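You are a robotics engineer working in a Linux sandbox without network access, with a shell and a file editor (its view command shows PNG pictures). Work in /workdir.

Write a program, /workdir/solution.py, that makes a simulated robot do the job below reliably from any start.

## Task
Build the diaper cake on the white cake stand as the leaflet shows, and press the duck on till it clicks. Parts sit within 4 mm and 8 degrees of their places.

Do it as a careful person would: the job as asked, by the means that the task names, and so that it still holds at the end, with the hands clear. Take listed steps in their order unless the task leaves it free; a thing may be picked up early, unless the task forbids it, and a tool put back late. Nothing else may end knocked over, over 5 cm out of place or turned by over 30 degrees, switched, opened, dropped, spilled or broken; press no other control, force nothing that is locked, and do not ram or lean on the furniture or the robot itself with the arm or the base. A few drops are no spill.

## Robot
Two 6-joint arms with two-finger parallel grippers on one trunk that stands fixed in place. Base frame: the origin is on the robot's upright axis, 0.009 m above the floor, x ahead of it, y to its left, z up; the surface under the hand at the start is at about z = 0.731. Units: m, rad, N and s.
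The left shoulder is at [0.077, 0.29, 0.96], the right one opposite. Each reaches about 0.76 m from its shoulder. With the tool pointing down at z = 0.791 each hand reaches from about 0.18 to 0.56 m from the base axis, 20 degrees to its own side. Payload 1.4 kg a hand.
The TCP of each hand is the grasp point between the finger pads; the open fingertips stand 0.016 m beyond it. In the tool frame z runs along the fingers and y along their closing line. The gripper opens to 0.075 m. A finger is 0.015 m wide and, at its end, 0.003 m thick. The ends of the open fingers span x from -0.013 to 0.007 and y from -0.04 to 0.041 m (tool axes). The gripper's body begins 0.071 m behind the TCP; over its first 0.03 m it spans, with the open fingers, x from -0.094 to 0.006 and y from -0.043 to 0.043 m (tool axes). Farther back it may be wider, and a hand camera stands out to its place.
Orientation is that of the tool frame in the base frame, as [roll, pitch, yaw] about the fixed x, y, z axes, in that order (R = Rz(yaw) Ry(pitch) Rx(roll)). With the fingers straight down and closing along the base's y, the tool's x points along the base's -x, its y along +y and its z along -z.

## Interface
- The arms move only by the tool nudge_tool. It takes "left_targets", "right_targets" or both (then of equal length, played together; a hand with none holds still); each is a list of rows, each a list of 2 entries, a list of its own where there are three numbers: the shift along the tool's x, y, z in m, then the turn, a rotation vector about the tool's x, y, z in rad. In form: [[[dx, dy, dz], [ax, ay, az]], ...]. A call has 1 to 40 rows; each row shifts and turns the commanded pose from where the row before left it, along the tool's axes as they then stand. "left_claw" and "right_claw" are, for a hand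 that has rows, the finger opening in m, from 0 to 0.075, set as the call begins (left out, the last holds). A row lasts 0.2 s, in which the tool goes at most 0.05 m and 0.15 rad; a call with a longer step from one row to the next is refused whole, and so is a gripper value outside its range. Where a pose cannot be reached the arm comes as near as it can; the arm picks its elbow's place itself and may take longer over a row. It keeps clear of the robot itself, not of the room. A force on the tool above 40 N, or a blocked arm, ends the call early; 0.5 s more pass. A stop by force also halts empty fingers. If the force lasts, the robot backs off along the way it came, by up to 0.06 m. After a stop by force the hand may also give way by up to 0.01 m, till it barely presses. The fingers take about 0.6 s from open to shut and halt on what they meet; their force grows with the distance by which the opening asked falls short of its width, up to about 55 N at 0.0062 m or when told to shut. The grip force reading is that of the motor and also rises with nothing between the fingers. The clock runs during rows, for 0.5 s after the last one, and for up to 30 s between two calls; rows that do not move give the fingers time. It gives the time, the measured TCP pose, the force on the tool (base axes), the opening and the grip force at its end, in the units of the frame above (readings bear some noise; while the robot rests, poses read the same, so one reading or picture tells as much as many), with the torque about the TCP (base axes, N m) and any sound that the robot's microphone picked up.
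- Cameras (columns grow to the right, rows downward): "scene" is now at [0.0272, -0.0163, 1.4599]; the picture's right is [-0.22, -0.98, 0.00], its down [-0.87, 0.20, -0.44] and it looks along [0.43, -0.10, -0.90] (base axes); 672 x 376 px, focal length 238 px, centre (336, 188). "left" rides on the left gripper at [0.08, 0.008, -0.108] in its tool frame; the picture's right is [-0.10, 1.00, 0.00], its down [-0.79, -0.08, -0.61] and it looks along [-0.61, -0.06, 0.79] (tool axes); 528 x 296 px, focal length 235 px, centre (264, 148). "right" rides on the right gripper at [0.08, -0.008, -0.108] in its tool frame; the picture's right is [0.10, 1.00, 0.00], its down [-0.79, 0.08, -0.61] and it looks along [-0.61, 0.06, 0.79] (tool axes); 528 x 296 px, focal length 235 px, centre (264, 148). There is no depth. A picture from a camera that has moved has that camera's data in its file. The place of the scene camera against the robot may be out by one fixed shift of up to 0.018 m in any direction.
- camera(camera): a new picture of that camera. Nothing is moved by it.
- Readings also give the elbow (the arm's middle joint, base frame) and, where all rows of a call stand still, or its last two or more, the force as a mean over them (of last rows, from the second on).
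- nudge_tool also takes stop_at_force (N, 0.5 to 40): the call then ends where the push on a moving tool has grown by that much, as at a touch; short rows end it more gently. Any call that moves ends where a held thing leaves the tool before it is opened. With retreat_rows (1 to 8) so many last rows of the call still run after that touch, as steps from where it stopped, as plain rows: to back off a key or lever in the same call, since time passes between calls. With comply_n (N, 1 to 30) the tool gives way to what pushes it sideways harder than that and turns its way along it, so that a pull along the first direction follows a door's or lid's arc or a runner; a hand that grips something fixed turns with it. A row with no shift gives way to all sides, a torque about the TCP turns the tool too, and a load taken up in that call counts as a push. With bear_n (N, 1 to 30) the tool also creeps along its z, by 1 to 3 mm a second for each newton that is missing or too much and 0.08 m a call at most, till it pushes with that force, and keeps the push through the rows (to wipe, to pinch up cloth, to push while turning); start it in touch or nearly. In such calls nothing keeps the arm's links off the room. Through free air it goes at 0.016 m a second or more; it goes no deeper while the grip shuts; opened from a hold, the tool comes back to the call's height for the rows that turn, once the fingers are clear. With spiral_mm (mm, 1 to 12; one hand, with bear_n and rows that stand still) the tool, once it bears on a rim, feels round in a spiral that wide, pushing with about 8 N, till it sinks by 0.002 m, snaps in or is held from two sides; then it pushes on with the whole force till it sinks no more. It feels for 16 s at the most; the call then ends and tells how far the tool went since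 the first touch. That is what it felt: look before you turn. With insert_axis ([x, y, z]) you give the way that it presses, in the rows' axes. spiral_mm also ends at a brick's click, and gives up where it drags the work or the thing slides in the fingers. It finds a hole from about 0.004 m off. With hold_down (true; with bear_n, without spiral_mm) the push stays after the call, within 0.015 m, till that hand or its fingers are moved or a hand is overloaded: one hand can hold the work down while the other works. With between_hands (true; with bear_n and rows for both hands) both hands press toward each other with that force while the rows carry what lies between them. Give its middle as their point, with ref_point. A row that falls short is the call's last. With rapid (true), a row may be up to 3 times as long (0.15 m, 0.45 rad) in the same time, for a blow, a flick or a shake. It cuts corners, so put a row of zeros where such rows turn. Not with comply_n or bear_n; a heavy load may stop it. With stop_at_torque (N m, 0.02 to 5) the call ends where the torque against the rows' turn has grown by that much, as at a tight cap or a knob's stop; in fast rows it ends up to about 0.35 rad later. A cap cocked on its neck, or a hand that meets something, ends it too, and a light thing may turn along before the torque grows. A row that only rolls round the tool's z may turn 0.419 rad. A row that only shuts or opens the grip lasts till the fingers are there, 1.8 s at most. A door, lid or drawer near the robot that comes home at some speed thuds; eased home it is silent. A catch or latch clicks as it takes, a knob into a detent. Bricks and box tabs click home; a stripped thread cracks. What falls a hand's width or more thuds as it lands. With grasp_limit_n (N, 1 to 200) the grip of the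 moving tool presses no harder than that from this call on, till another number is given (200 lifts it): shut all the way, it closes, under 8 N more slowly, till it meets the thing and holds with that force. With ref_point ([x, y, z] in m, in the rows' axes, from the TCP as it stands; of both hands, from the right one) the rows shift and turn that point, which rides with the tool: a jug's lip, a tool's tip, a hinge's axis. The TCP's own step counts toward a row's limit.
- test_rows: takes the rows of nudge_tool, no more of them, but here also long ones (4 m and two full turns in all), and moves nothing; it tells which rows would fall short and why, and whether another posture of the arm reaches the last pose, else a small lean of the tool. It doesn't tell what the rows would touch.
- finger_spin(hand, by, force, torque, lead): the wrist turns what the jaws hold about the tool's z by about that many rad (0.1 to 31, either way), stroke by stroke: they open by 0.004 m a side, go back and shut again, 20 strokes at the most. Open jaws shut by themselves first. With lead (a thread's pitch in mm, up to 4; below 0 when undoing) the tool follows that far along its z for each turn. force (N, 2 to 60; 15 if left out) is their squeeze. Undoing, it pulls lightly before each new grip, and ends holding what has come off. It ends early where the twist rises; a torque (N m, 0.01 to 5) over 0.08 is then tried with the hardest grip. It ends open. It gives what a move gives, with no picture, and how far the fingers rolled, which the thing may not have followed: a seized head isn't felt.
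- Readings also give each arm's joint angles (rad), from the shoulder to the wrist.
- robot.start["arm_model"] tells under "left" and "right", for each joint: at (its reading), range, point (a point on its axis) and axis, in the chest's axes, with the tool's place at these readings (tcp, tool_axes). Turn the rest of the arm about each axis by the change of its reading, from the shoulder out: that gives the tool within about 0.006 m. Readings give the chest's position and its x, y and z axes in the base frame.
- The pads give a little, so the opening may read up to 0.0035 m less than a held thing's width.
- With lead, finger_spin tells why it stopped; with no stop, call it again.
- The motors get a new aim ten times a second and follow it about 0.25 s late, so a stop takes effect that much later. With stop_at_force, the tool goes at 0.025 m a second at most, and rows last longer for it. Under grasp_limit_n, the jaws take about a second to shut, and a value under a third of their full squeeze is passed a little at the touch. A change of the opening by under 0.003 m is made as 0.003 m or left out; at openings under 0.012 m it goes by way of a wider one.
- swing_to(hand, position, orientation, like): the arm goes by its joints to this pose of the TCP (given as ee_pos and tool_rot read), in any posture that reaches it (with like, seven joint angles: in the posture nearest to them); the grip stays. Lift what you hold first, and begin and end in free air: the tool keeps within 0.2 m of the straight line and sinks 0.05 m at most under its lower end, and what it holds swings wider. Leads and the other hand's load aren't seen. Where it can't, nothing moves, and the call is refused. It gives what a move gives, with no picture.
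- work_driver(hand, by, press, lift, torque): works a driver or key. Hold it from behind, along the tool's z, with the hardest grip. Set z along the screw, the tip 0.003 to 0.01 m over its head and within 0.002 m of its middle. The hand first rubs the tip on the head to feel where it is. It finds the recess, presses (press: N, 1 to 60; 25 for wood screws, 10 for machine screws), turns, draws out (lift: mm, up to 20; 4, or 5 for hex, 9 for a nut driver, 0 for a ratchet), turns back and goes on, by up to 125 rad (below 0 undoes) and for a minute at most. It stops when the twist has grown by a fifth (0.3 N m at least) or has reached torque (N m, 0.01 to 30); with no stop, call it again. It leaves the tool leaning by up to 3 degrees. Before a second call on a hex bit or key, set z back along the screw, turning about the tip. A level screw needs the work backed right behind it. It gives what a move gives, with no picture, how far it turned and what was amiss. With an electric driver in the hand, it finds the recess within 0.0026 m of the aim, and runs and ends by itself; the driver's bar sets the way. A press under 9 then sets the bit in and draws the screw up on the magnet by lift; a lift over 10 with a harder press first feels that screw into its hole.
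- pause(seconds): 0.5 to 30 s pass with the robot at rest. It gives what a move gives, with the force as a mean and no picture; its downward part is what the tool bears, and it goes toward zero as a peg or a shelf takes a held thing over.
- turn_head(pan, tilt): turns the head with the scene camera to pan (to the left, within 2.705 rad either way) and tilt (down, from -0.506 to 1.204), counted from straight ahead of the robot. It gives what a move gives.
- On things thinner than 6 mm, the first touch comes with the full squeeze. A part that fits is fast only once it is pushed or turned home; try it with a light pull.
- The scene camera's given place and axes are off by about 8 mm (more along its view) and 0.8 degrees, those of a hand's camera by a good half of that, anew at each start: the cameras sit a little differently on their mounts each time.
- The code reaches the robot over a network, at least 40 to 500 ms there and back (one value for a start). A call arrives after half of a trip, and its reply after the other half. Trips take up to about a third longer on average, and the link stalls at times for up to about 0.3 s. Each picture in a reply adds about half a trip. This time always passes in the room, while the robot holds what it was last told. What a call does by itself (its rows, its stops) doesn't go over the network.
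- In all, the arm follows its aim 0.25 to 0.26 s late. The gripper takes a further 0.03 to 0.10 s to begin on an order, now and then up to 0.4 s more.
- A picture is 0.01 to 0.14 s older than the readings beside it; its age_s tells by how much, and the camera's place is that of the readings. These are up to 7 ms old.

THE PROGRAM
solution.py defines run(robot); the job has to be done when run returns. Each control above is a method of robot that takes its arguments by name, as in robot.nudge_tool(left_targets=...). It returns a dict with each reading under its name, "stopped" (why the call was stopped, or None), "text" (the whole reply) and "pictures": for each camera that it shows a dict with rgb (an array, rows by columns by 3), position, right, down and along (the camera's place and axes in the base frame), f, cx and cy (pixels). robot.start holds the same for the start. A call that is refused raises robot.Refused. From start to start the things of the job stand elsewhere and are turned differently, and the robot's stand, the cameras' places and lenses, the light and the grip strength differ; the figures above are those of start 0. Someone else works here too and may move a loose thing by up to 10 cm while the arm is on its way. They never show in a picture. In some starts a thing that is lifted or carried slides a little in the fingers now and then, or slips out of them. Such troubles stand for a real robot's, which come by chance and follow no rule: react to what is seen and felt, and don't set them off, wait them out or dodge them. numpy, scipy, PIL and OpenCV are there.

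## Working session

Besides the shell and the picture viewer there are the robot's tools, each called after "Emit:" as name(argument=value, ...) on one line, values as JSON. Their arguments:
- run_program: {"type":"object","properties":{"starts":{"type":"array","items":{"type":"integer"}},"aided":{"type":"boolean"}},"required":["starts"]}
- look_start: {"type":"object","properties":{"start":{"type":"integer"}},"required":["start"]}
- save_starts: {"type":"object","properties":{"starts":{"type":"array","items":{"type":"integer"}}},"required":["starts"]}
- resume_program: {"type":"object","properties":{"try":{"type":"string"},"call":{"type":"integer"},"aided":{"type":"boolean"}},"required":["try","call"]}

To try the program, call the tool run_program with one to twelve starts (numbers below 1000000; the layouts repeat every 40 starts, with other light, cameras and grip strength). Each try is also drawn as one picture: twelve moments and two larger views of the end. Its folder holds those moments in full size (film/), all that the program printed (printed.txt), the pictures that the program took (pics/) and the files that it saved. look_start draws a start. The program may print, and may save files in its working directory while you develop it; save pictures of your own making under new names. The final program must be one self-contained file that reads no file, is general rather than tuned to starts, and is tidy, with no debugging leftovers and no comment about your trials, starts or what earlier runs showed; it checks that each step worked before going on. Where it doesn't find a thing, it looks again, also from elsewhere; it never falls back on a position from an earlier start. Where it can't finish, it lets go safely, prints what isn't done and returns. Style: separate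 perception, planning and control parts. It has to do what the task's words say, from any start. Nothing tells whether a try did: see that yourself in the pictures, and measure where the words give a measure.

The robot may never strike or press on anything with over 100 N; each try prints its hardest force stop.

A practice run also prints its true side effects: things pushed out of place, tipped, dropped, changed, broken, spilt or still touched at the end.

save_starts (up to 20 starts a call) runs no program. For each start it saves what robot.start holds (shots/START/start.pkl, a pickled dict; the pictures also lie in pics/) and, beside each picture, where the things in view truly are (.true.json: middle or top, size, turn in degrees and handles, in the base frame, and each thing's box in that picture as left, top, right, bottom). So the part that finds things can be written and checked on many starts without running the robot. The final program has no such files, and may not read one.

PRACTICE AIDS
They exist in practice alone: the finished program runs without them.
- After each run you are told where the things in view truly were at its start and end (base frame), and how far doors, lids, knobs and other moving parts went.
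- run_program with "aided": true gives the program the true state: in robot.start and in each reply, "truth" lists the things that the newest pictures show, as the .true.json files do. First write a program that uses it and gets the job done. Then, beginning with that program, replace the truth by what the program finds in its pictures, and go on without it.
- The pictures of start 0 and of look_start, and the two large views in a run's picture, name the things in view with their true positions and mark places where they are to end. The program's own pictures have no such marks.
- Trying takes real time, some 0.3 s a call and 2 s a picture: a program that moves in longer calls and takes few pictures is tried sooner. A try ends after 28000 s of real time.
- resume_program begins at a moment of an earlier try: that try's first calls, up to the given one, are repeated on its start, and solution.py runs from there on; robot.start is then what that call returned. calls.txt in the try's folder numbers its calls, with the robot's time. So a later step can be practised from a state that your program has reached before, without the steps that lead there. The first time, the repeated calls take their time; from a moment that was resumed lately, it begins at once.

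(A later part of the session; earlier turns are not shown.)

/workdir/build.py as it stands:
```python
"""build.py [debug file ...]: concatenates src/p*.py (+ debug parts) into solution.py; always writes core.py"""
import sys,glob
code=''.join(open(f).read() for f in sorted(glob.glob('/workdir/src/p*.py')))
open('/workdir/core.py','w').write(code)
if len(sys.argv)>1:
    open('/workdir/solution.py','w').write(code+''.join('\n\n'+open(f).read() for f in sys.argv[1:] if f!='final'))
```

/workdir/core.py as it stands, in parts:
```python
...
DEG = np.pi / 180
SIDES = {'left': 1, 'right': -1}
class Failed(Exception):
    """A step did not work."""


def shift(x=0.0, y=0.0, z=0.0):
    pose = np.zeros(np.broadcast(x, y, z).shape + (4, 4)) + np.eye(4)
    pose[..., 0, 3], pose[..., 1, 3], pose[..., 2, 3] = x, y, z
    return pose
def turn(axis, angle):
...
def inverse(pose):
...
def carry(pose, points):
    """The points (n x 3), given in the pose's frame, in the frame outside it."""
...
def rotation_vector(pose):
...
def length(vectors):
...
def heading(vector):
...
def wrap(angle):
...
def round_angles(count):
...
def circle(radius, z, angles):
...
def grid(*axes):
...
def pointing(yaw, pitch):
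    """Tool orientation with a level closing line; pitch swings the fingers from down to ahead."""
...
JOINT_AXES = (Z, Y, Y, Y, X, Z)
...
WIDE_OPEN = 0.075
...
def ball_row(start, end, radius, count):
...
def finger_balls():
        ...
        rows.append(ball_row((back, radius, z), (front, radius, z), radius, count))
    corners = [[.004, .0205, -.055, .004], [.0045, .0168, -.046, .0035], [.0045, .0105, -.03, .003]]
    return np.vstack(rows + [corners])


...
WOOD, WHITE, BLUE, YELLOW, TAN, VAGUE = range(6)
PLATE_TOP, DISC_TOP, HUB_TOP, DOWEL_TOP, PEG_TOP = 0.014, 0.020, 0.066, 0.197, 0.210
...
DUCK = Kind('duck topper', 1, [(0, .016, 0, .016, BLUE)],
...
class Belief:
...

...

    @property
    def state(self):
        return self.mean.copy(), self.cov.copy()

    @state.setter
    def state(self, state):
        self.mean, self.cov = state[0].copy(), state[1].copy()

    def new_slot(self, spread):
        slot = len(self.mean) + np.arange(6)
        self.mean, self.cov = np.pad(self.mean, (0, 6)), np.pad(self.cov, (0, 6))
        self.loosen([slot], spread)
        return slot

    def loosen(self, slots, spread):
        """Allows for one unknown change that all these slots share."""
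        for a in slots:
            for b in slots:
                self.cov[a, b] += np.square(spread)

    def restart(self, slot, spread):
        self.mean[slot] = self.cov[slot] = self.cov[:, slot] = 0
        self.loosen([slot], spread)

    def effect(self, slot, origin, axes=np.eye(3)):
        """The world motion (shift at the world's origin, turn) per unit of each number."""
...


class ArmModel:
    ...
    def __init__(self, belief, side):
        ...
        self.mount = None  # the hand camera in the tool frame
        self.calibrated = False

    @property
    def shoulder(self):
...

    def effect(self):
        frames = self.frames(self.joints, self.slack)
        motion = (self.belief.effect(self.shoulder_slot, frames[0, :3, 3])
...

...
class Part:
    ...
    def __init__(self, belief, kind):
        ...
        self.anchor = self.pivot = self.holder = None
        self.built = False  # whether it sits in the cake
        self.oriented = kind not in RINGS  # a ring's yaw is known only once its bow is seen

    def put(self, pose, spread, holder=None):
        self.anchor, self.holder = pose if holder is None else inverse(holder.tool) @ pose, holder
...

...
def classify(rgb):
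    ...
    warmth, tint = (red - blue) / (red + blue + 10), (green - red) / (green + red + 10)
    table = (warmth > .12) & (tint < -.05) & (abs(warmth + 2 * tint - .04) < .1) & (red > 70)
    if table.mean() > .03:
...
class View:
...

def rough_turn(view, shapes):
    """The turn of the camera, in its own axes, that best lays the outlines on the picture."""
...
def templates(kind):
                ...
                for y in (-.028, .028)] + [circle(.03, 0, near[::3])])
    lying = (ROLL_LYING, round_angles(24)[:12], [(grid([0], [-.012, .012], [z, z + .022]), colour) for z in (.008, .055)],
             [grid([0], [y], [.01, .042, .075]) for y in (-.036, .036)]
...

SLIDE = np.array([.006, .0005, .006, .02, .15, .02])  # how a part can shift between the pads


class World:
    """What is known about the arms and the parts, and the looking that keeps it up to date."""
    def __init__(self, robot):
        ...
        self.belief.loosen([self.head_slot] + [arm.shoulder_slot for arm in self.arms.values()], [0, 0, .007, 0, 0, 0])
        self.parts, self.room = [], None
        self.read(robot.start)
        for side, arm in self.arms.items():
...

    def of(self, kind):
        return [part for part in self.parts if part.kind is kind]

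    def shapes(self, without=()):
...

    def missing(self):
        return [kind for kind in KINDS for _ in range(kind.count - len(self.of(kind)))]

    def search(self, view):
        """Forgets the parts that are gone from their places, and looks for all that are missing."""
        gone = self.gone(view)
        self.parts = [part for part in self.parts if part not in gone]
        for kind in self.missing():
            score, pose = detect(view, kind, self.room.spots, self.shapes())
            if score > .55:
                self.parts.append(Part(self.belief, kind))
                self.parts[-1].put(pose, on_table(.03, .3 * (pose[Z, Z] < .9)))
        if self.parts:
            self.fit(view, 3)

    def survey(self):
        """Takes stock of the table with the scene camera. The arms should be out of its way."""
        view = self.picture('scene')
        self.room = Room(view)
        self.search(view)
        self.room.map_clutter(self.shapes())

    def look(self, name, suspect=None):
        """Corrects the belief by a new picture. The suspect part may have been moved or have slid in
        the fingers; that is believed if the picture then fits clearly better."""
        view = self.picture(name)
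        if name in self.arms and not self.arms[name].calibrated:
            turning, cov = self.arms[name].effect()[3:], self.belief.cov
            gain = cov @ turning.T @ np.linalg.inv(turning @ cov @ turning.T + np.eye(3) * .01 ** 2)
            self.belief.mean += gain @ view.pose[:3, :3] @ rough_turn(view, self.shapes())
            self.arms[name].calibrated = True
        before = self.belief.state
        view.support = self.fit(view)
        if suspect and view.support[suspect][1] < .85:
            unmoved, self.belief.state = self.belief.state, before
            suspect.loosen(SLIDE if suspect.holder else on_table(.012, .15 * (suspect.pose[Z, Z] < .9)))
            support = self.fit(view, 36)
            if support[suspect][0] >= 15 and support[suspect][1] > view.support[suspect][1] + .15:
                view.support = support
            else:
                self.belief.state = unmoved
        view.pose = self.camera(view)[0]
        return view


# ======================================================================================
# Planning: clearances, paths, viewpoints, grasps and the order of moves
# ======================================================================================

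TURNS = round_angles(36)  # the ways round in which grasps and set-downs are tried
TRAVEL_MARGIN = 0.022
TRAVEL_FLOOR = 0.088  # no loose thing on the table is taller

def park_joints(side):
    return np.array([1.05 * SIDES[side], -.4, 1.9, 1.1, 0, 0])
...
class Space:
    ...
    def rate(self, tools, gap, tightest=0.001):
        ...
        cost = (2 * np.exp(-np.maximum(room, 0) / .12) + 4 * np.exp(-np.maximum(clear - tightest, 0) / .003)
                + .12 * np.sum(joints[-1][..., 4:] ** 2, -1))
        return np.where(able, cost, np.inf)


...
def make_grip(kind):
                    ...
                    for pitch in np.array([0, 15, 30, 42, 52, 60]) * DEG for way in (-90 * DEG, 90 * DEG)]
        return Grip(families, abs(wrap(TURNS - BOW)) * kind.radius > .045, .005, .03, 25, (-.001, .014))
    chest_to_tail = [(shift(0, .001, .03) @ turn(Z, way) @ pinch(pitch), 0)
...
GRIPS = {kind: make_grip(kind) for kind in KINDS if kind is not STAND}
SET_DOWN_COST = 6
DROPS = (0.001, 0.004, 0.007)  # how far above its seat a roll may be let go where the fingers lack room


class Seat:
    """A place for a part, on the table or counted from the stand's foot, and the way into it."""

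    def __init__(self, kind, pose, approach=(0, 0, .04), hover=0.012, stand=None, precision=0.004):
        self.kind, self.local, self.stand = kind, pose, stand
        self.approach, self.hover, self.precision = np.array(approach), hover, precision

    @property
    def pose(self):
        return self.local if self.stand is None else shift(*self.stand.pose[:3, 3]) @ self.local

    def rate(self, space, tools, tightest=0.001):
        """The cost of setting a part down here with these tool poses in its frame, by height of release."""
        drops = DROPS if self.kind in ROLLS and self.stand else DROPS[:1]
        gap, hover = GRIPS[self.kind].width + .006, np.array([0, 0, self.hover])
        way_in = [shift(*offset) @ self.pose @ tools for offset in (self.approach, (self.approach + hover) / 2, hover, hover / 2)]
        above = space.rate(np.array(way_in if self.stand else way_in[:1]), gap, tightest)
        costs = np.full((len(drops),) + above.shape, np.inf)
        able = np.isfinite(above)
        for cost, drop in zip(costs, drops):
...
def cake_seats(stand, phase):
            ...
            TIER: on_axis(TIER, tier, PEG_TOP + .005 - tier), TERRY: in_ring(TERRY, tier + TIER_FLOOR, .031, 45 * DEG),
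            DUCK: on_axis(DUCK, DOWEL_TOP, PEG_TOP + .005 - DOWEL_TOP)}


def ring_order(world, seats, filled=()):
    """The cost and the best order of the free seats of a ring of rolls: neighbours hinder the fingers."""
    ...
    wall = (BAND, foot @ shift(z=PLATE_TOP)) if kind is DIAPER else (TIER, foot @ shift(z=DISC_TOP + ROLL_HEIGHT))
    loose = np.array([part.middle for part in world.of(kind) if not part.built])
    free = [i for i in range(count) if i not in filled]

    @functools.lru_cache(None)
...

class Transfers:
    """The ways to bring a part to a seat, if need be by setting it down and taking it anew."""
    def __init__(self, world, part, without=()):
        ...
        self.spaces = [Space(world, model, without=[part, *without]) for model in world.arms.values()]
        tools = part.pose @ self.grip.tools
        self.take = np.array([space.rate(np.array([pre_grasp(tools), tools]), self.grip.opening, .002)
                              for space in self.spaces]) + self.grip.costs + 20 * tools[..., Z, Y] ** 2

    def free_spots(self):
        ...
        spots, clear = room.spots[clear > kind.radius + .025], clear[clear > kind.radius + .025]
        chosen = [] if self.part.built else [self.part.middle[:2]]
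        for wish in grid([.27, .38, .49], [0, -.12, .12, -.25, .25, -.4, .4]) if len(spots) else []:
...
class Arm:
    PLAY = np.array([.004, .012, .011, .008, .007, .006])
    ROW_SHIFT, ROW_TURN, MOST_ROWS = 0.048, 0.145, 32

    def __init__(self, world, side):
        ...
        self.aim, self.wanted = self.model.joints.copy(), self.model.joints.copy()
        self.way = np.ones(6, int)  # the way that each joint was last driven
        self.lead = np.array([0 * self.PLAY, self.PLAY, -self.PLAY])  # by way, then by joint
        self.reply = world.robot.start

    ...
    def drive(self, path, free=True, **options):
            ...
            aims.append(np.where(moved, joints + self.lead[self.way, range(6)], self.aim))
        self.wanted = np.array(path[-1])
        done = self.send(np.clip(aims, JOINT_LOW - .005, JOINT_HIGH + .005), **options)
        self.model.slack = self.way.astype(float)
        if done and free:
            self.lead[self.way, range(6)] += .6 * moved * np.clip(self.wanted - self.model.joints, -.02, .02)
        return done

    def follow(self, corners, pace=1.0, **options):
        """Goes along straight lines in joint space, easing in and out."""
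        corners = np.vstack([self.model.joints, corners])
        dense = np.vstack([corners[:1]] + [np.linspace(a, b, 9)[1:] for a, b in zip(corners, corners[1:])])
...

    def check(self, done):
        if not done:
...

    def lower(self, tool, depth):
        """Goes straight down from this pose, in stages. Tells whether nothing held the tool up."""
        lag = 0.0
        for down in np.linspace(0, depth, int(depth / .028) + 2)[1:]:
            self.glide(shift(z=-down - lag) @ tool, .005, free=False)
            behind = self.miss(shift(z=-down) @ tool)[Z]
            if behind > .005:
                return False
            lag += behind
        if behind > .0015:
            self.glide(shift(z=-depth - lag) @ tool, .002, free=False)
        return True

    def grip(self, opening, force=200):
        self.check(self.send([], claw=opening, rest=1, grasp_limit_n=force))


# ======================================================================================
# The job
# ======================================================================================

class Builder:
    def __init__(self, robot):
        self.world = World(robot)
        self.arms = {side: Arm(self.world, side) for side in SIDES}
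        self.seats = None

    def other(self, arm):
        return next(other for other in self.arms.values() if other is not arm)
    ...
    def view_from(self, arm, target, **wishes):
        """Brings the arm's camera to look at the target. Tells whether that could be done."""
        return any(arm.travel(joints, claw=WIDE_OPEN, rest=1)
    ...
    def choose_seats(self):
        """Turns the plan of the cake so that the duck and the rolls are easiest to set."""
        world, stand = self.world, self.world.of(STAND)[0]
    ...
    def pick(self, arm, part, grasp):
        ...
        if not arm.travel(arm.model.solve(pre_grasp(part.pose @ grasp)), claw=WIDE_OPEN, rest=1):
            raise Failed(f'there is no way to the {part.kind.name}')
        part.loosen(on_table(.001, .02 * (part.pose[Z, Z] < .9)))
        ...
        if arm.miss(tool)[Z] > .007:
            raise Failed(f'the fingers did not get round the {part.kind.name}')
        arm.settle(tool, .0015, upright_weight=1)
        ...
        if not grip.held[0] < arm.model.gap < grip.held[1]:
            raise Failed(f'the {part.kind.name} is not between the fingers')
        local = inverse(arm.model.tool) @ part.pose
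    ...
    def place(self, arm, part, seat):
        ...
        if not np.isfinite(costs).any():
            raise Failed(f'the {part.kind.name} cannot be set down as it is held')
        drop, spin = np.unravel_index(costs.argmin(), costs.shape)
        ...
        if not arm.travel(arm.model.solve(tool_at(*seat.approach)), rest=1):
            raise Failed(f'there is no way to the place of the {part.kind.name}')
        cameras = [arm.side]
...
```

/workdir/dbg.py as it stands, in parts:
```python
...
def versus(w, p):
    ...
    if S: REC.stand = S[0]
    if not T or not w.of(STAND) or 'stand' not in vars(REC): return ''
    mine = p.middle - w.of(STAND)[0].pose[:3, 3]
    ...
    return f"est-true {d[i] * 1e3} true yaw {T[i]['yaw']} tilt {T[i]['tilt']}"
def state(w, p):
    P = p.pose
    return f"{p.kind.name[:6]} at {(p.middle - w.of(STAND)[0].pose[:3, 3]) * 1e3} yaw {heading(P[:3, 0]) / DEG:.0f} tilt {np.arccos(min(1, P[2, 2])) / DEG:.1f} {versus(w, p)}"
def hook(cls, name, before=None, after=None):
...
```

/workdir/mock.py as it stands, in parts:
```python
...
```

```bash
cd /workdir && cp -r src src_v1 && cat > ed.py <<'E'
def sub(f, old, new):
    f='/workdir/src/'+[n for n in __import__('os').listdir('/workdir/src') if n.startswith(f)][0] if len(f)==2 else f
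    s=open(f).read()
    assert s.count(old)==1,(f,s.count(old),old[:60])
    open(f,'w').write(s.replace(old,new))
def between(f, a, b, new):
    f='/workdir/src/'+[n for n in __import__('os').listdir('/workdir/src') if n.startswith(f)][0] if len(f)==2 else f
    s=open(f).read()
    assert s.count(a)==1,(f,s.count(a),a)
    i=s.index(a); j=s.index(b,i) if b else len(s)
    open(f,'w').write(s[:i]+new+s[j:])
E
cat > /tmp/e.py <<'E'
import sys; sys.path.insert(0,'/workdir')
from ed import *
sub('p0','''    """A step did not work."""
''','''    """A step did not work."""


class Slipped(Failed):
    """A part has left the fingers."""
''')
sub('p0','''    corners = [[.004, .0205, -.055, .004], [.0045, .0168, -.046, .0035], [.0045, .0105, -.03, .003]]
    return np.vstack(rows + [corners])''','''    corners = [[.004, .0205, -.055, .004], [.0045, .0168, -.046, .0035], [.0045, .0105, -.03, .003]]
    return np.vstack(rows + [corners, ball_row((-.082, .019, -.057), (-.052, .018, -.052), .009, 4)])''')
sub('p1','''        self.built = False  # whether it sits in the cake
        self.oriented = kind not in RINGS  # a ring's yaw is known only once its bow is seen
''','''        self.seat = None  # its place in the cake, while it is there
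        self.oriented = kind not in RINGS  # a ring's yaw is known only once its bow is seen
        self.placings = 0

    def lose(self):
        self.anchor = self.holder = self.seat = None
        self.oriented = self.kind not in RINGS
''')
sub('p1','''        self.calibrated = False
''','''        self.calibrated = False
        self.setbacks = []  # joint angles at which something went wrong
''')
sub('p1',"table = (warmth > .12) & (tint < -.05)","table = (abs(warmth - .24) < .12) & (tint < -.05)")
sub('p1','''def rough_turn(view, shapes):''','''BOW_TURNS = round_angles(180)


def bow_evidence(view, shape, shapes):
    """For each turn of a ring, the blue pixels less the others where its bow would stand out from it."""
    kind, pose = shape
    width, height = view.size
    depth, colours = (a.reshape(width, height).T
                      for a in cast_rays(view.eye, view.rays(grid(range(width), range(height))), shapes))
    gain = view.colours @ [-.4, -.4, 1, -.4] * (view.hidden == 0) * ~ndimage.binary_dilation(colours == BLUE)
    radius = kind.tubes[-1][1]
    out, along, up = grid(np.linspace(-.001, .003, 5), np.linspace(-1, 1, 61), np.linspace(-1, 1, 15)).T
    wings = np.c_[radius + out, .33 * radius * along, .0255 + .004 * up * (1 + abs(along))]
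    points = carry(pose @ turn(Z, BOW_TURNS + BOW), wings)
    row, column = view.index(view.project(points))
    pixels = np.sort(np.where(view.depth(points) < depth[row, column], row * width + column, 0))
    return np.sum(gain.ravel()[pixels[:, 1:]] * (np.diff(pixels) > 0), 1)


def rough_turn(view, shapes):''')
sub('p2',"lying = (ROLL_LYING, round_angles(24)[:12], [","lying = (ROLL_LYING, np.arange(-90, 90, 15) * DEG,\n             [")
sub('p2','''        self.parts, self.room = [], None
''','''        self.inventory = [Part(self.belief, kind) for kind in KINDS for _ in range(kind.count)]
        self.stand, self.room = self.inventory[0], None
''')
sub('p2','''    def of(self, kind):
        return [part for part in self.parts if part.kind is kind]
''','''    @property
    def parts(self):
        return [part for part in self.inventory if part.anchor is not None]

    @property
    def missing(self):
        return [part for part in self.inventory if part.anchor is None]

    def of(self, kind):
        return [part for part in self.parts if part.kind is kind]
''')
between('p2','''    def missing(self):
        return [kind''','    def survey','''    def search(self, view):
        """Forgets the parts that are gone from their places, and looks for all that are missing."""
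        for part in self.gone(view):
            part.lose()
        for part in self.missing:
            score, pose = detect(view, part.kind, self.room.spots, self.shapes())
            if score > .55:
                part.put(pose, on_table(.03, .3 * (pose[Z, Z] < .9 or part.kind is DUCK)))
        if self.parts:
            self.fit(view, 3 if view.name == 'scene' else 10)
        self.room.map_clutter(self.shapes())

''')
between('p2','    def survey',None,'''    def survey(self):
        """Takes stock of the table with the scene camera. The arms should be out of its way."""
        view = self.picture('scene')
        self.room = Room(view)
        self.search(view)

    def loosen_cake(self, whole, each=0.0):
        """Allows for the stand having slid with all that is on it, and for its rolls having shifted."""
        seated = [part for part in self.parts if part.seat]
        self.belief.loosen([part.slot for part in [self.stand] + seated], on_table(whole))
        for part in seated:
            part.loosen(on_table(each))

    def look(self, name, suspect=None, doubt=None):
        """Corrects the belief by a new picture. The suspect part may have been moved or have slid in
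        the fingers; that is believed if the picture then fits clearly better."""
        view = self.picture(name)
        if name in self.arms and not self.arms[name].calibrated:
            turning, cov = self.arms[name].effect()[3:], self.belief.cov
            gain = cov @ turning.T @ np.linalg.inv(turning @ cov @ turning.T + np.eye(3) * .01 ** 2)
            self.belief.mean += gain @ view.pose[:3, :3] @ rough_turn(view, self.shapes())
            self.arms[name].calibrated = True
        before = self.belief.state
        view.support = self.fit(view)
        for scale, limit in ((1, 36), (2.5, 70)):
            if suspect and view.support[suspect][1] < .85 / scale ** .4:
                best, self.belief.state = self.belief.state, before
                suspect.loosen(scale * (suspect.doubt if doubt is None else doubt))
                support = self.fit(view, limit)
                if support[suspect][0] >= 15 and support[suspect][1] > max(view.support[suspect][1] + .15, .45):
                    view.support = support
                else:
                    self.belief.state = best
        view.pose = self.camera(view)[0]
        return view
''')
sub('p2','''SLIDE = np.array([.006, .0005, .006, .02, .15, .02])  # how a part can shift between the pads


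''','')
sub('p1','''    def effect(self):
        if self.holder is None:''','''    @property
    def doubt(self):
        """How it can have moved unnoticed: between the pads, or on its support."""
        if self.holder:
            return np.array([.006, .0005, .006, .02, .15, .02]) if self.kind is not DUCK else all_ways(.004, .15)
        return on_table(.012, .15 * (self.pose[Z, Z] < .9 or self.kind is DUCK))

    def effect(self):
        if self.holder is None:''')
sub('p2',"part.put(pose, on_table(.03, .3 * (pose[Z, Z] < .9 or part.kind is DUCK)))","part.put(pose)\n                part.loosen(2.5 * part.doubt)")
sub('p1',"def put(self, pose, spread, holder=None):","def put(self, pose, spread=0.0, holder=None):")
# planning
sub('p3','''                + .12 * np.sum(joints[-1][..., 4:] ** 2, -1))
''','''                + .12 * np.sum(joints[-1][..., 4:] ** 2, -1)
                + sum(3 * np.exp(-(length(joints[-1] - setback) / .3) ** 2) for setback in self.model.setbacks))
''')
sub('p3',".005, .03, 25, (-.001, .014))",".005, .03, 25, (.001, .014))")
sub('p3',"DROPS = (0.001, 0.004, 0.007)","DROPS = (0.001, 0.004, 0.008, 0.015)")
between('p3','class Seat:','    def rate(self, space','''class Seat:
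    """A place for a part, on the table or in the stand's frame, and the way into it."""

    def __init__(self, kind, pose, approach=(0, 0, .04), hover=0.012, stand=None, precision=0.004):
        self.kind, self.local, self.stand = kind, pose, stand
        self.approach, self.hover, self.precision = np.array(approach), hover, precision

    @property
    def pose(self):
        return self.local if self.stand is None else self.stand.pose @ self.local

    def misfit(self, part):
        """How far the part is from here, as a share of what the task allows."""
        off = inverse(self.pose) @ part.pose
        angle = np.arccos(min(off[Z, Z], 1)) if self.kind in ROLLS else length(rotation_vector(off))
        middle = np.array([[0, 0, self.kind.height / 2]])
        return max(length(carry(off, middle) - middle)[0] / ALLOWED_SHIFT, angle / ALLOWED_TURN)

''')
sub('p3',"SET_DOWN_COST = 6\n","SET_DOWN_COST = 6\nALLOWED_SHIFT, ALLOWED_TURN = 0.004, 8 * DEG\nCLICK_TRAVEL = 0.0037  # how far above home the duck rests until it is pressed\n")
sub('p3',"DUCK: on_axis(DUCK, DOWEL_TOP, PEG_TOP + .005 - DOWEL_TOP)}","DUCK: on_axis(DUCK, DOWEL_TOP + CLICK_TRAVEL, PEG_TOP + .005 - DOWEL_TOP - CLICK_TRAVEL)}")
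sub('p3','''def ring_order(world, seats, filled=()):''','''def ring_order(world, seats):''')
sub('p3','''    loose = np.array([part.middle for part in world.of(kind) if not part.built])
    free = [i for i in range(count) if i not in filled]
''','''    loose = np.array([part.middle for part in world.of(kind) if not part.seat] or [world.stand.middle])
    free = [i for i in range(count) if all(part.seat is not seats[i] for part in world.parts)]
''')
sub('p3','''        tools = part.pose @ self.grip.tools
        self.take = np.array([space.rate(np.array([pre_grasp(tools), tools]), self.grip.opening, .002)
''','''        tools = part.pose @ self.grip.tools
        self.take = np.array([space.rate(np.array([pre_grasp(tools), tools]), opening_for(part), .0015)
''')
sub('p3','''class Transfers:''','''def opening_for(part):
    grip = GRIPS[part.kind]
    return min(grip.opening, grip.width + .009) if part.seat else grip.opening


BLADE = np.array([.0072, 0, -.002])  # the point on the shut fingers' edge that presses the duck
PRESSES = (shift(-.008, 0, .0462) @ turn(Z, np.add.outer([-90, 90], np.arange(-20, 21, 10)).ravel() * DEG)
           @ pointing(0, np.array([[84], [90], [96]]) * DEG) @ shift(*-BLADE)).reshape(-1, 4, 4)


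def plan_press(world, pose):
    """The cost, the arm and the tool pose in the duck's frame for pressing on the duck's back."""
    tools = pose @ PRESSES
    costs = np.array([Space(world, model, without=world.of(DUCK)).rate(np.array([shift(z=.035) @ tools, tools]), 0, .002)
                      for model in world.arms.values()]) + 10 * PRESSES[:, X, Z] ** 2 + 30 * PRESSES[:, Z, Z] ** 2
    arm, best = np.unravel_index(costs.argmin(), costs.shape)
    return costs.min(), list(world.arms)[arm], PRESSES[best]


class Transfers:''')
sub('p3',"chosen = [] if self.part.built else [self.part.middle[:2]]","chosen = [] if self.part.seat or self.part.holder else [self.part.middle[:2]]")
# control
between('p4','    def check(self','    def park','''    @property
    def load(self):
        return next((part for part in self.world.parts if part.holder is self.model), None)

    def check(self, done):
        part, why = self.load, self.reply['stopped'] or 'out of reach'
        if part and ('left the tool' in why or self.model.gap < GRIPS[part.kind].held[0]):
            part.lose()
            raise Slipped(f'the {part.kind.name} has slipped out of the {self.side} hand')
        if not done:
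            raise self.setback(f'the {self.side} arm did not get there: {why}')

    def setback(self, why):
        """A failure, whose posture later plans will avoid."""
        self.model.setbacks.append(self.model.joints)
        return Failed(why)

    def travel(self, goal, **options):
        """Goes to these joint angles, clear of everything. Tells whether there was a way."""
        path = Space(self.world, self.model, with_other_arm=True, with_load=True).path(goal)
        if path is not None:
            self.check(self.follow(path, .7 if self.load else 1, **options))
        return path is not None

''')
between('p4','    def lower(self','    def grip','''    def lower(self, tool, depth):
        """Goes straight down from this pose in ever shorter stages, until something holds the tool up.
        Tells how far above the end it has stayed."""
        for left in (.085, .06, .036, .018, .008, .003, 0):
            if left < depth - .004:
                goal = shift(z=left - depth) @ tool
                self.glide(goal, min(.005, .0015 + left / 8), free=False)
                if self.miss(goal)[Z] > .005:
                    break
                if left:
                    self.learn()
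        return self.miss(shift(z=-depth) @ tool)[Z]

    def push_down(self, point, forces):
        """Presses a point of the tool straight down, harder and harder, and eases off again: each
        joint is wound up like a spring by its share of the load. Tells whether a click was heard."""
        frames, relaxed = self.model.frames(self.model.joints), self.aim
        axes = frames[range(6), :3, JOINT_AXES]
        wind_up = -np.cross(axes, carry(frames[6], point[None]) - frames[:6, :3, 3])[:, Z] / self.STIFFNESS
        for force in forces:
            done = self.send(np.linspace(self.aim, relaxed + force * wind_up, 5)[1:], rest=2)
            clicked = 'click' in self.reply['text'].lower()
            if clicked or not done or length(self.miss(frames[6], point)) > .012:
                break
        self.check(self.send(np.linspace(self.aim, relaxed, 9)[1:], rest=1))
        return clicked

''')
sub('p4','''        if done and free:
            self.lead[self.way, range(6)] += .6 * moved * np.clip(self.wanted - self.model.joints, -.02, .02)
        return done
''','''        if done and free:
            self.learn()
        return done

    def learn(self):
        self.lead[self.way, range(6)] += .6 * self.moved * np.clip(self.wanted - self.model.joints, -.02, .02)
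''')
sub('p4',"        self.wanted = np.array(path[-1])\n","        self.wanted, self.moved = np.array(path[-1]), moved\n")
sub('p4',"        self.way = np.ones(6, int)  # the way that each joint was last driven\n","        self.way = np.ones(6, int)  # the way that each joint was last driven\n        self.moved = np.zeros(6, bool)  # the joints that the last move drove\n")
sub('p4',"    ROW_SHIFT, ROW_TURN","    STIFFNESS = np.array([80, 80, 80, 11, 10, 10])  # N m per rad\n    ROW_SHIFT, ROW_TURN")
E
python /tmp/e.py
cat > src/p5_job.py <<'E'


# ======================================================================================
# The job
# ======================================================================================

IN_HAND = np.array([.0008, .0005, .0008, .015, .015, .015])  # how a part shifts as the fingers shut
MOST_SETBACKS = 14


class Builder:
    def __init__(self, robot):
        self.world = World(robot)
        self.arms = {side: Arm(self.world, side) for side in SIDES}
        self.seats, self.finished, self.clicked = None, [], False

    def other(self, arm):
        return next(other for other in self.arms.values() if other is not arm)

    # ---- Getting to know the scene ----

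    def measure_hands(self):
        """Finds each hand camera's mount from pictures of the fingers, shut and open."""
        for side, arm in self.arms.items():
            arm.follow([[arm.model.joints[0], .1, 1.6, 1.3, 0, 0]], claw=0, rest=3)
            shots = [(self.world.picture(side), arm.model.gap)]
            arm.send([], claw=WIDE_OPEN, rest=4)
            arm.model.mount = fit_mount(arm.model.mount, shots + [(self.world.picture(side), arm.model.gap)])
            arm.follow([park_joints(side)])

    def calibrate(self, arm):
        """Finds the arm's errors from two looks at the table."""
        swing, sign = heading(self.world.stand.middle - arm.model.shoulder[:3, 3]), SIDES[arm.side]
        for joints in ([swing + sign * .25, .1, 1.55, 1.45, 0, 0], [swing + sign * .7, .3, 1.4, 1.45, 0, sign * 1.1]):
            arm.check(arm.follow([joints], rest=1))
            self.world.look(arm.side)
        arm.park()

    def view_from(self, arm, target, **wishes):
        """Brings the arm's camera to look at the target. Tells whether that could be done."""
        return any(arm.travel(joints, claw=WIDE_OPEN, rest=1)
                   for joints in itertools.islice(viewpoints(self.world, arm.model, target, **wishes), 4))

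    def park(self):
        for arm in sorted(self.arms.values(), key=lambda arm: -arm.model.tool[Z, 3]):
            try:
                arm.park()
            except Failed:
                self.other(arm).park()
                arm.glide(shift(z=.04) @ arm.model.tool, free=False)
                arm.park()

    def take_stock(self):
        """Clears and empties the hands, and finds everything on the table anew."""
        world = self.world
        if world.room:
            self.park()
        world.survey()
        for arm in self.arms.values():
            if arm.load:
                self.set_aside(arm, arm.load)
                arm.park()
            if not arm.model.calibrated and world.stand in world.parts:
                self.calibrate(arm)
        for x, y in grid([.3, .55], [-.45, -.15, .15, .45]):
            if world.missing:
                arm = self.arms['left' if y > 0 else 'right']
                self.other(arm).park()
                if self.view_from(arm, (x, y, 0), height=65 * DEG, distance=.4):
                    world.search(world.look(arm.side))
        if world.stand in world.missing:
            raise Failed('the cake stand is not to be seen')

    def find_bow(self, ring):
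        """Looks at a ring from several sides until its bow stands out. Tells whether it did."""
        world, evidence = self.world, np.zeros(len(BOW_TURNS))
        sides = heading(-ring.middle) + np.array([70, -70, 0, 120, -120, 35, -35]) * DEG
        for count, side in enumerate(sides):
            if evidence.max() > 8:
                bow = heading(ring.pose[:3, X]) + BOW + BOW_TURNS[evidence.argmax()]
                side = bow + np.sign(wrap(sides[2] - bow)) * (65 - 15 * (count % 3)) * DEG
            eye = ring.middle + circle(.15, 0, side)
            arm = min(self.arms.values(), key=lambda arm: length(eye - arm.model.shoulder[:3, 3]))
            self.other(arm).park()
            if self.view_from(arm, ring.middle, side=side, height=55 * DEG):
                view = self.confirm(arm.side, ring)
                evidence += bow_evidence(view, (ring.kind, ring.pose), world.shapes())
            rivals = abs(wrap(BOW_TURNS - BOW_TURNS[evidence.argmax()])) > 7 * DEG
            if evidence.max() > max(60, evidence[rivals].max() + 25):
                break
        ring.anchor = ring.anchor @ turn(Z, BOW_TURNS[ndimage.gaussian_filter1d(evidence, 1, mode='wrap').argmax()])
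        ring.oriented = evidence.max() > 15

    def confirm(self, camera, part):
        """Looks, and makes sure that this part and all others in sight are still where they were."""
        view = self.world.look(camera, part)
        gone = self.world.gone(view)
        edges, share = view.support[part]
        if camera != 'scene' and edges > 40 and share < .3:
            gone.append(part)
        for each in gone:
            each.lose()
        if gone:
            raise Failed(f'the {gone[0].kind.name} is no longer where it was')
        return view

    def choose_seats(self):
        """Turns the plan of the cake so that the duck and the rolls are easiest to set."""
        world, stand = self.world, self.world.stand
        if not world.of(DUCK):
            raise Failed('the duck is not to be seen')
        stand.anchor = shift(*stand.anchor[:3, 3])
        duck = Transfers(world, world.of(DUCK)[0], [part for part in world.parts if part is not stand])
        plans = [cake_seats(stand, phase) for phase in TURNS]
        costs = np.array([min(duck.plan(seats[DUCK][0])[0], 100) + min(plan_press(world, seats[DUCK][0].pose)[0], 100)
                          for seats in plans])
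        self.seats = plans[min(np.argsort(costs)[:6],
                               key=lambda i: 3 * costs[i] + sum(ring_order(world, plans[i][kind])[0] for kind in ROLLS))]

    # ---- Moving one part ----

    def pick(self, arm, part, grasp):
        world, grip, opening = self.world, GRIPS[part.kind], opening_for(part)
        self.other(arm).park()
        if not arm.travel(arm.model.solve(pre_grasp(part.pose @ grasp)), claw=opening if part.seat else WIDE_OPEN, rest=1):
            arm.model.setbacks.append(arm.model.solve(part.pose @ grasp))
            raise Failed(f'there is no way to the {part.kind.name}')
        part.loosen(part.doubt / 10)
        for camera in ('scene', arm.side):
            self.confirm(camera, part)
        tool = part.pose @ grasp
        arm.glide(shift(z=.028) @ tool, claw=opening)
        arm.settle(shift(z=.028) @ tool, .15 * (opening - grip.width))
        arm.glide(tool, free=False)
        if arm.miss(tool)[Z] > .007:
            raise arm.setback(f'the fingers did not get round the {part.kind.name}')
        if not part.seat:
            arm.settle(tool, .0015, upright_weight=1)
        arm.grip(0, grip.force)
        if not grip.held[0] < arm.model.gap < grip.held[1]:
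            arm.grip(opening)
            raise arm.setback(f'the {part.kind.name} is not between the fingers')
        local, seat = inverse(arm.model.tool) @ part.pose, part.seat
        centred = arm.model.tool @ shift(y=-(local @ grasp)[Y, 3]) @ local
        part.put(centred, all_ways(.002, .08) if part.kind is DUCK else IN_HAND * (1 + (part.kind in RINGS)), arm.model)
        part.seat = None
        arm.glide(shift(z=max(.03, seat.approach[Z] if seat else 0)) @ arm.model.tool, free=False)
        world.look(arm.side, part)

    def place(self, arm, part, seat):
        world = self.world
        spins = turn(Z, TURNS if part.kind in ROLLS else np.zeros(1))
        costs = seat.rate(Space(world, arm.model), spins @ inverse(part.local), -.002)
        if not np.isfinite(costs).any():
            raise arm.setback(f'the {part.kind.name} cannot be set down as it is held')
        drop, spin = np.unravel_index(costs.argmin(), costs.shape)

        def tool_at(*offset):
            return shift(*offset) @ seat.pose @ spins[spin] @ inverse(part.local)

        if not arm.travel(arm.model.solve(tool_at(*seat.approach)), rest=1):
            arm.model.setbacks.append(arm.model.solve(tool_at(0, 0, 0)))
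            raise Failed(f'there is no way to the place of the {part.kind.name}')
        cameras = [arm.side]
        if seat.stand:
            helper = self.other(arm)
            worker = np.vstack([coarse_balls(arm.model, arm.model.solve(tool_at(*offset)))
                                for offset in (seat.approach, (0, 0, 0))])
            target = seat.pose[:3, 3] + [0, 0, min(seat.hover, .05) + .02]
            cameras.append(helper.side if self.view_from(helper, target, height=40 * DEG, worker=worker) else 'scene')
            world.loosen_cake(.001)
            self.confirm('scene', world.stand)
        self.watch(part, cameras)
        try:
            self.insert(arm, part, seat, tool_at, DROPS[drop], cameras)
        except Slipped:
            part.put(seat.pose)
        except Failed:
            for offset in ((0, 0, seat.hover), seat.approach):
                arm.glide(tool_at(*offset), free=False)
            raise
        self.release(arm, part, seat, cameras)

    def watch(self, part, cameras):
        part.loosen(IN_HAND / 2)
        for camera in cameras:
            self.world.look(camera, part)

    def insert(self, arm, part, seat, tool_at, drop, cameras):
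        """Lowers the held part into its seat, and begins again if it catches or arrives askew."""
        for attempt in range(4):
            arm.glide(tool_at(0, 0, seat.hover), .012, rest=1)
            if seat.stand:
                self.watch(part, cameras)
            arm.settle(tool_at(0, 0, seat.hover), seat.precision, part.local[:3, 3])
            short = arm.lower(tool_at(0, 0, seat.hover), seat.hover - drop)
            if seat.stand:
                self.world.loosen_cake(.001 if short < .003 else .003, .0005)
                self.watch(part, cameras)
            off = part.pose[:3, 3] - seat.pose[:3, 3]
            if off[Z] < drop + .0035 and length(off[:2]) < seat.precision + .001 * (1 + attempt):
                return
            failure = arm.setback(f'the {part.kind.name} does not go down into its place') if attempt else None
        raise failure

    def release(self, arm, part, seat, cameras):
        """Opens the fingers as far as there is room, draws back and sees how the part has come to rest."""
        world, grip = self.world, GRIPS[part.kind]
        space = Space(world, arm.model, without=[part])
        way_up = arm.model.solve(shift(z=np.array([0, .015, .03])) @ arm.model.tool)
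        spare = np.arange(.003, .0121, .001)
        room = np.array([space.clearance(way_up, grip.width + 2 * each).min() for each in spare])
        level = turn(Z, heading((part.pose @ inverse(seat.pose))[:3, X])) @ seat.pose
        level[:3, 3] = np.r_[part.pose[:2, 3], seat.pose[Z, 3]]
        part.put(level)
        part.loosen(part.doubt / 5)
        part.seat = seat if seat.stand else None
        part.placings += bool(seat.stand)
        arm.grip(grip.width + 2 * spare[np.argmax(np.minimum(spare, 2 * room + .002))])
        arm.glide(shift(z=.025) @ arm.model.tool, .004)
        arm.glide(pre_grasp(shift(z=-.025) @ arm.model.tool), rest=1)
        world.loosen_cake(.0005, .0005)
        edges, shares = np.transpose([world.look(camera, part, all_ways(.006, .12)).support[part] for camera in cameras])
        if edges.sum() > 30 and edges @ shares < .3 * edges.sum():
            part.lose()
            raise Failed(f'the {part.kind.name} is not where it was let go')

    def set_aside(self, arm, part):
        """Sets a held part down on a free spot of the table."""
        space, rest = Space(self.world, arm.model), DUCK_LYING if part.kind is DUCK else np.eye(4)
        spots = Transfers(self.world, part).free_spots()
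        tools = turn(Z, TURNS) @ rest @ inverse(part.local)
        costs = np.array([Seat(part.kind, shift(*spot)).rate(space, tools, -.002)[0] for spot in spots])
        spot, way = np.unravel_index(costs.argmin(), costs.shape)
        self.place(arm, part, Seat(part.kind, shift(*spots[spot]) @ turn(Z, TURNS[way]) @ rest))

    def move(self, parts, seat):
        """Makes the first move of the best way of bringing one of these parts to the seat."""
        options = [Transfers(self.world, part) for part in parts]
        for directly in (len(parts) > 1, False):
            plans = [(*option.plan(seat, directly), option.part) for option in options]
            cost, side, grasp, target, part = min(plans, key=lambda plan: plan[0])
            if np.isfinite(cost):
                self.pick(self.arms[side], part, grasp)
                self.place(self.arms[side], part, target)
                return True
        return False

    # ---- The leaflet's steps ----

    def fill(self, kind, seats):
        """Fills the seats of one step, and sets anew what does not sit well."""
        world = self.world
        for _ in range(4 * len(seats) + 6):
            seated = [part for part in world.of(kind) if part.seat]
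            loose = [part for part in world.of(kind) if not part.seat]
            for ring in seated + loose:
                if not ring.oriented:
                    self.find_bow(ring)
            astray = [part for part in seated if part.seat.misfit(part) > min(.55 + .12 * part.placings, 1)]
            if any(self.move([part], part.seat) for part in astray):
                continue
            if len(seated) == len(seats):
                return
            if not loose:
                raise Failed(f'a {kind.name} is not to be seen')
            if not self.move(loose, seats[ring_order(world, seats)[1][0] if kind in ROLLS else 0]):
                raise Failed(f'no hand can bring the {kind.name} to its place')
        raise Failed(f'the {kind.name} does not stay in its place')

    def press_duck(self):
        """Lays the shut fingers across the duck's back and presses until it clicks."""
        world, duck = self.world, self.world.of(DUCK)[0]
        cost, side, press = plan_press(world, duck.pose)
        arm, helper = self.arms[side], self.other(self.arms[side])
        above = shift(z=.035) @ duck.pose @ press
        helper.park()
        if not np.isfinite(cost) or not arm.travel(arm.model.solve(above), rest=1):
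            raise Failed('there is no way to press on the duck')
        arm.grip(0)
        worker = np.vstack([coarse_balls(arm.model), coarse_balls(arm.model, arm.model.solve(duck.pose @ press))])
        cameras = [side, helper.side if self.view_from(helper, duck.middle, height=30 * DEG, worker=worker) else 'scene']
        for camera in cameras:
            self.confirm(camera, duck)
        above = shift(z=.024) @ duck.pose @ press
        arm.glide(above)
        arm.settle(above, .001, BLADE)
        if arm.lower(above, .026) < .008:
            self.clicked = arm.push_down(BLADE, np.arange(5, 36, 3))
        failure = arm.setback('the duck has not clicked')
        arm.glide(shift(z=.035) @ arm.model.tool, free=False, rest=1)
        world.loosen_cake(.002)
        duck.loosen([0, 0, .003, 0, 0, .05])
        for camera in cameras:
            self.confirm(camera, duck)
        if not self.clicked:
            raise failure

    def work(self):
        self.take_stock()
        if not self.seats:
            self.choose_seats()
        for kind, seats in self.seats.items():
            if kind not in self.finished or kind is DUCK and not self.clicked:
                self.fill(kind, seats)
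                self.finished.append(kind)
        if not self.clicked:
            self.press_duck()
        self.park()

    def build(self):
        self.measure_hands()
        for _ in range(MOST_SETBACKS):
            try:
                return self.work()
            except (Failed, self.world.robot.Refused) as failure:
                print('Setback:', failure)


def run(robot):
    Builder(robot).build()
E
python - <<'E'
import sys; sys.path.insert(0,'/workdir')
from ed import *
sub('/workdir/dbg.py',"if not T or not w.of(STAND) or","if p.anchor is None or not T or not w.of(STAND) or")
sub('/workdir/dbg.py',"def state(w, p):\n","def state(w, p):\n    if not w.of(STAND): return ''\n")
E
cat > e6.py <<'E'
def duck_grip(centre, tilt):
    g = make_grip(DUCK); n = 0
    for pitch in np.arange(-160, 161, 10) * DEG:
        for way in (-90 * DEG, 90 * DEG):
            if abs(pitch) > .8: g.tools[n] = turn(Z, TURNS) @ shift(*centre) @ turn(Y, tilt * DEG) @ turn(Z, way) @ pinch(pitch); n += 1
    GRIPS[DUCK] = g
hook(Arm, 'send', after=lambda a, o, *x, **k: k.get('rest') == 2 and say('  push', a.reply[a.side + '_contact_force'], 'blade', (carry(a.model.tool, BLADE[None])[0] - a.world.stand.pose[:3, 3]) * 1e3, 'pitch', round(np.arccos(-a.model.tool[2, 2]) / DEG, 1), 'aim', (a.aim - a.model.joints) * 1e3))
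_init = Failed.__init__
Failed.__init__ = lambda s, *a: (say('FAILED', *a), _init(s, *a))[1]
def work(self):
    self.take_stock()
    if not self.seats: self.choose_seats()
    if not self.clicked: self.fill(DUCK, self.seats[DUCK]); self.press_duck()
    self.park()
Builder.work = work
MOST_SETBACKS = 2
def run(robot):
    robot = Recorder(robot)
    if is_start(robot, 1, 3, 5): duck_grip((-.0025, 0, .0355), 15)
    try: Builder(robot).build()
    except Exception: print(traceback.format_exc()[-300:])
    robot.save()
E
python build.py dbg.py e6.py && python -m pyflakes core.py 2>&1 | head; sed -i 's/p=Part(w.belief,k);p.put(\(.*\));w.parts.append(p)/p=[q for q in w.missing if q.kind is k][0];p.put(\1)/' mock.py && cat > t_p.py <<'E'
from mock import *
f=lambda c:'.' if c>99 else '0123456789abcdefghijklmnopqrstuvwxyz'[min(35,int(c))]
for n in map(int,sys.argv[1:]):
    w=mock(n);st=w.stand
    if not w.of(DUCK): continue
    T=Transfers(w,w.of(DUCK)[0],[p for p in w.parts if p is not st]);S=[cake_seats(st,ph)[DUCK][0] for ph in TURNS]
    print(n,''.join(f(T.plan(s)[0]) for s in S),''.join(f(plan_press(w,s.pose)[0]) for s in S),flush=True)
E
python t_p.py 0 1 2 3 4 5
```

```text
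python3.13: No module named pyflakes
0 ......aaaaaaa3111111111111114....... 000000000000000000000000000000000000
1 .......aaaaaa11111111111112......... 000000000000000000000000000000000000
2 ........baaaaa22111111111112c....... 000000000000000000000000000000000000
3 ......bbbbbbbbbbbbbbbbbbbbc......... 000000000000000000000000000000000000
4 ffffffff...................gffffffff 000000001000000000000000001000000000
5 ........aaaaaaa4aaaaaaaaaaaa4....... 000000000000000000000000000000000000
```

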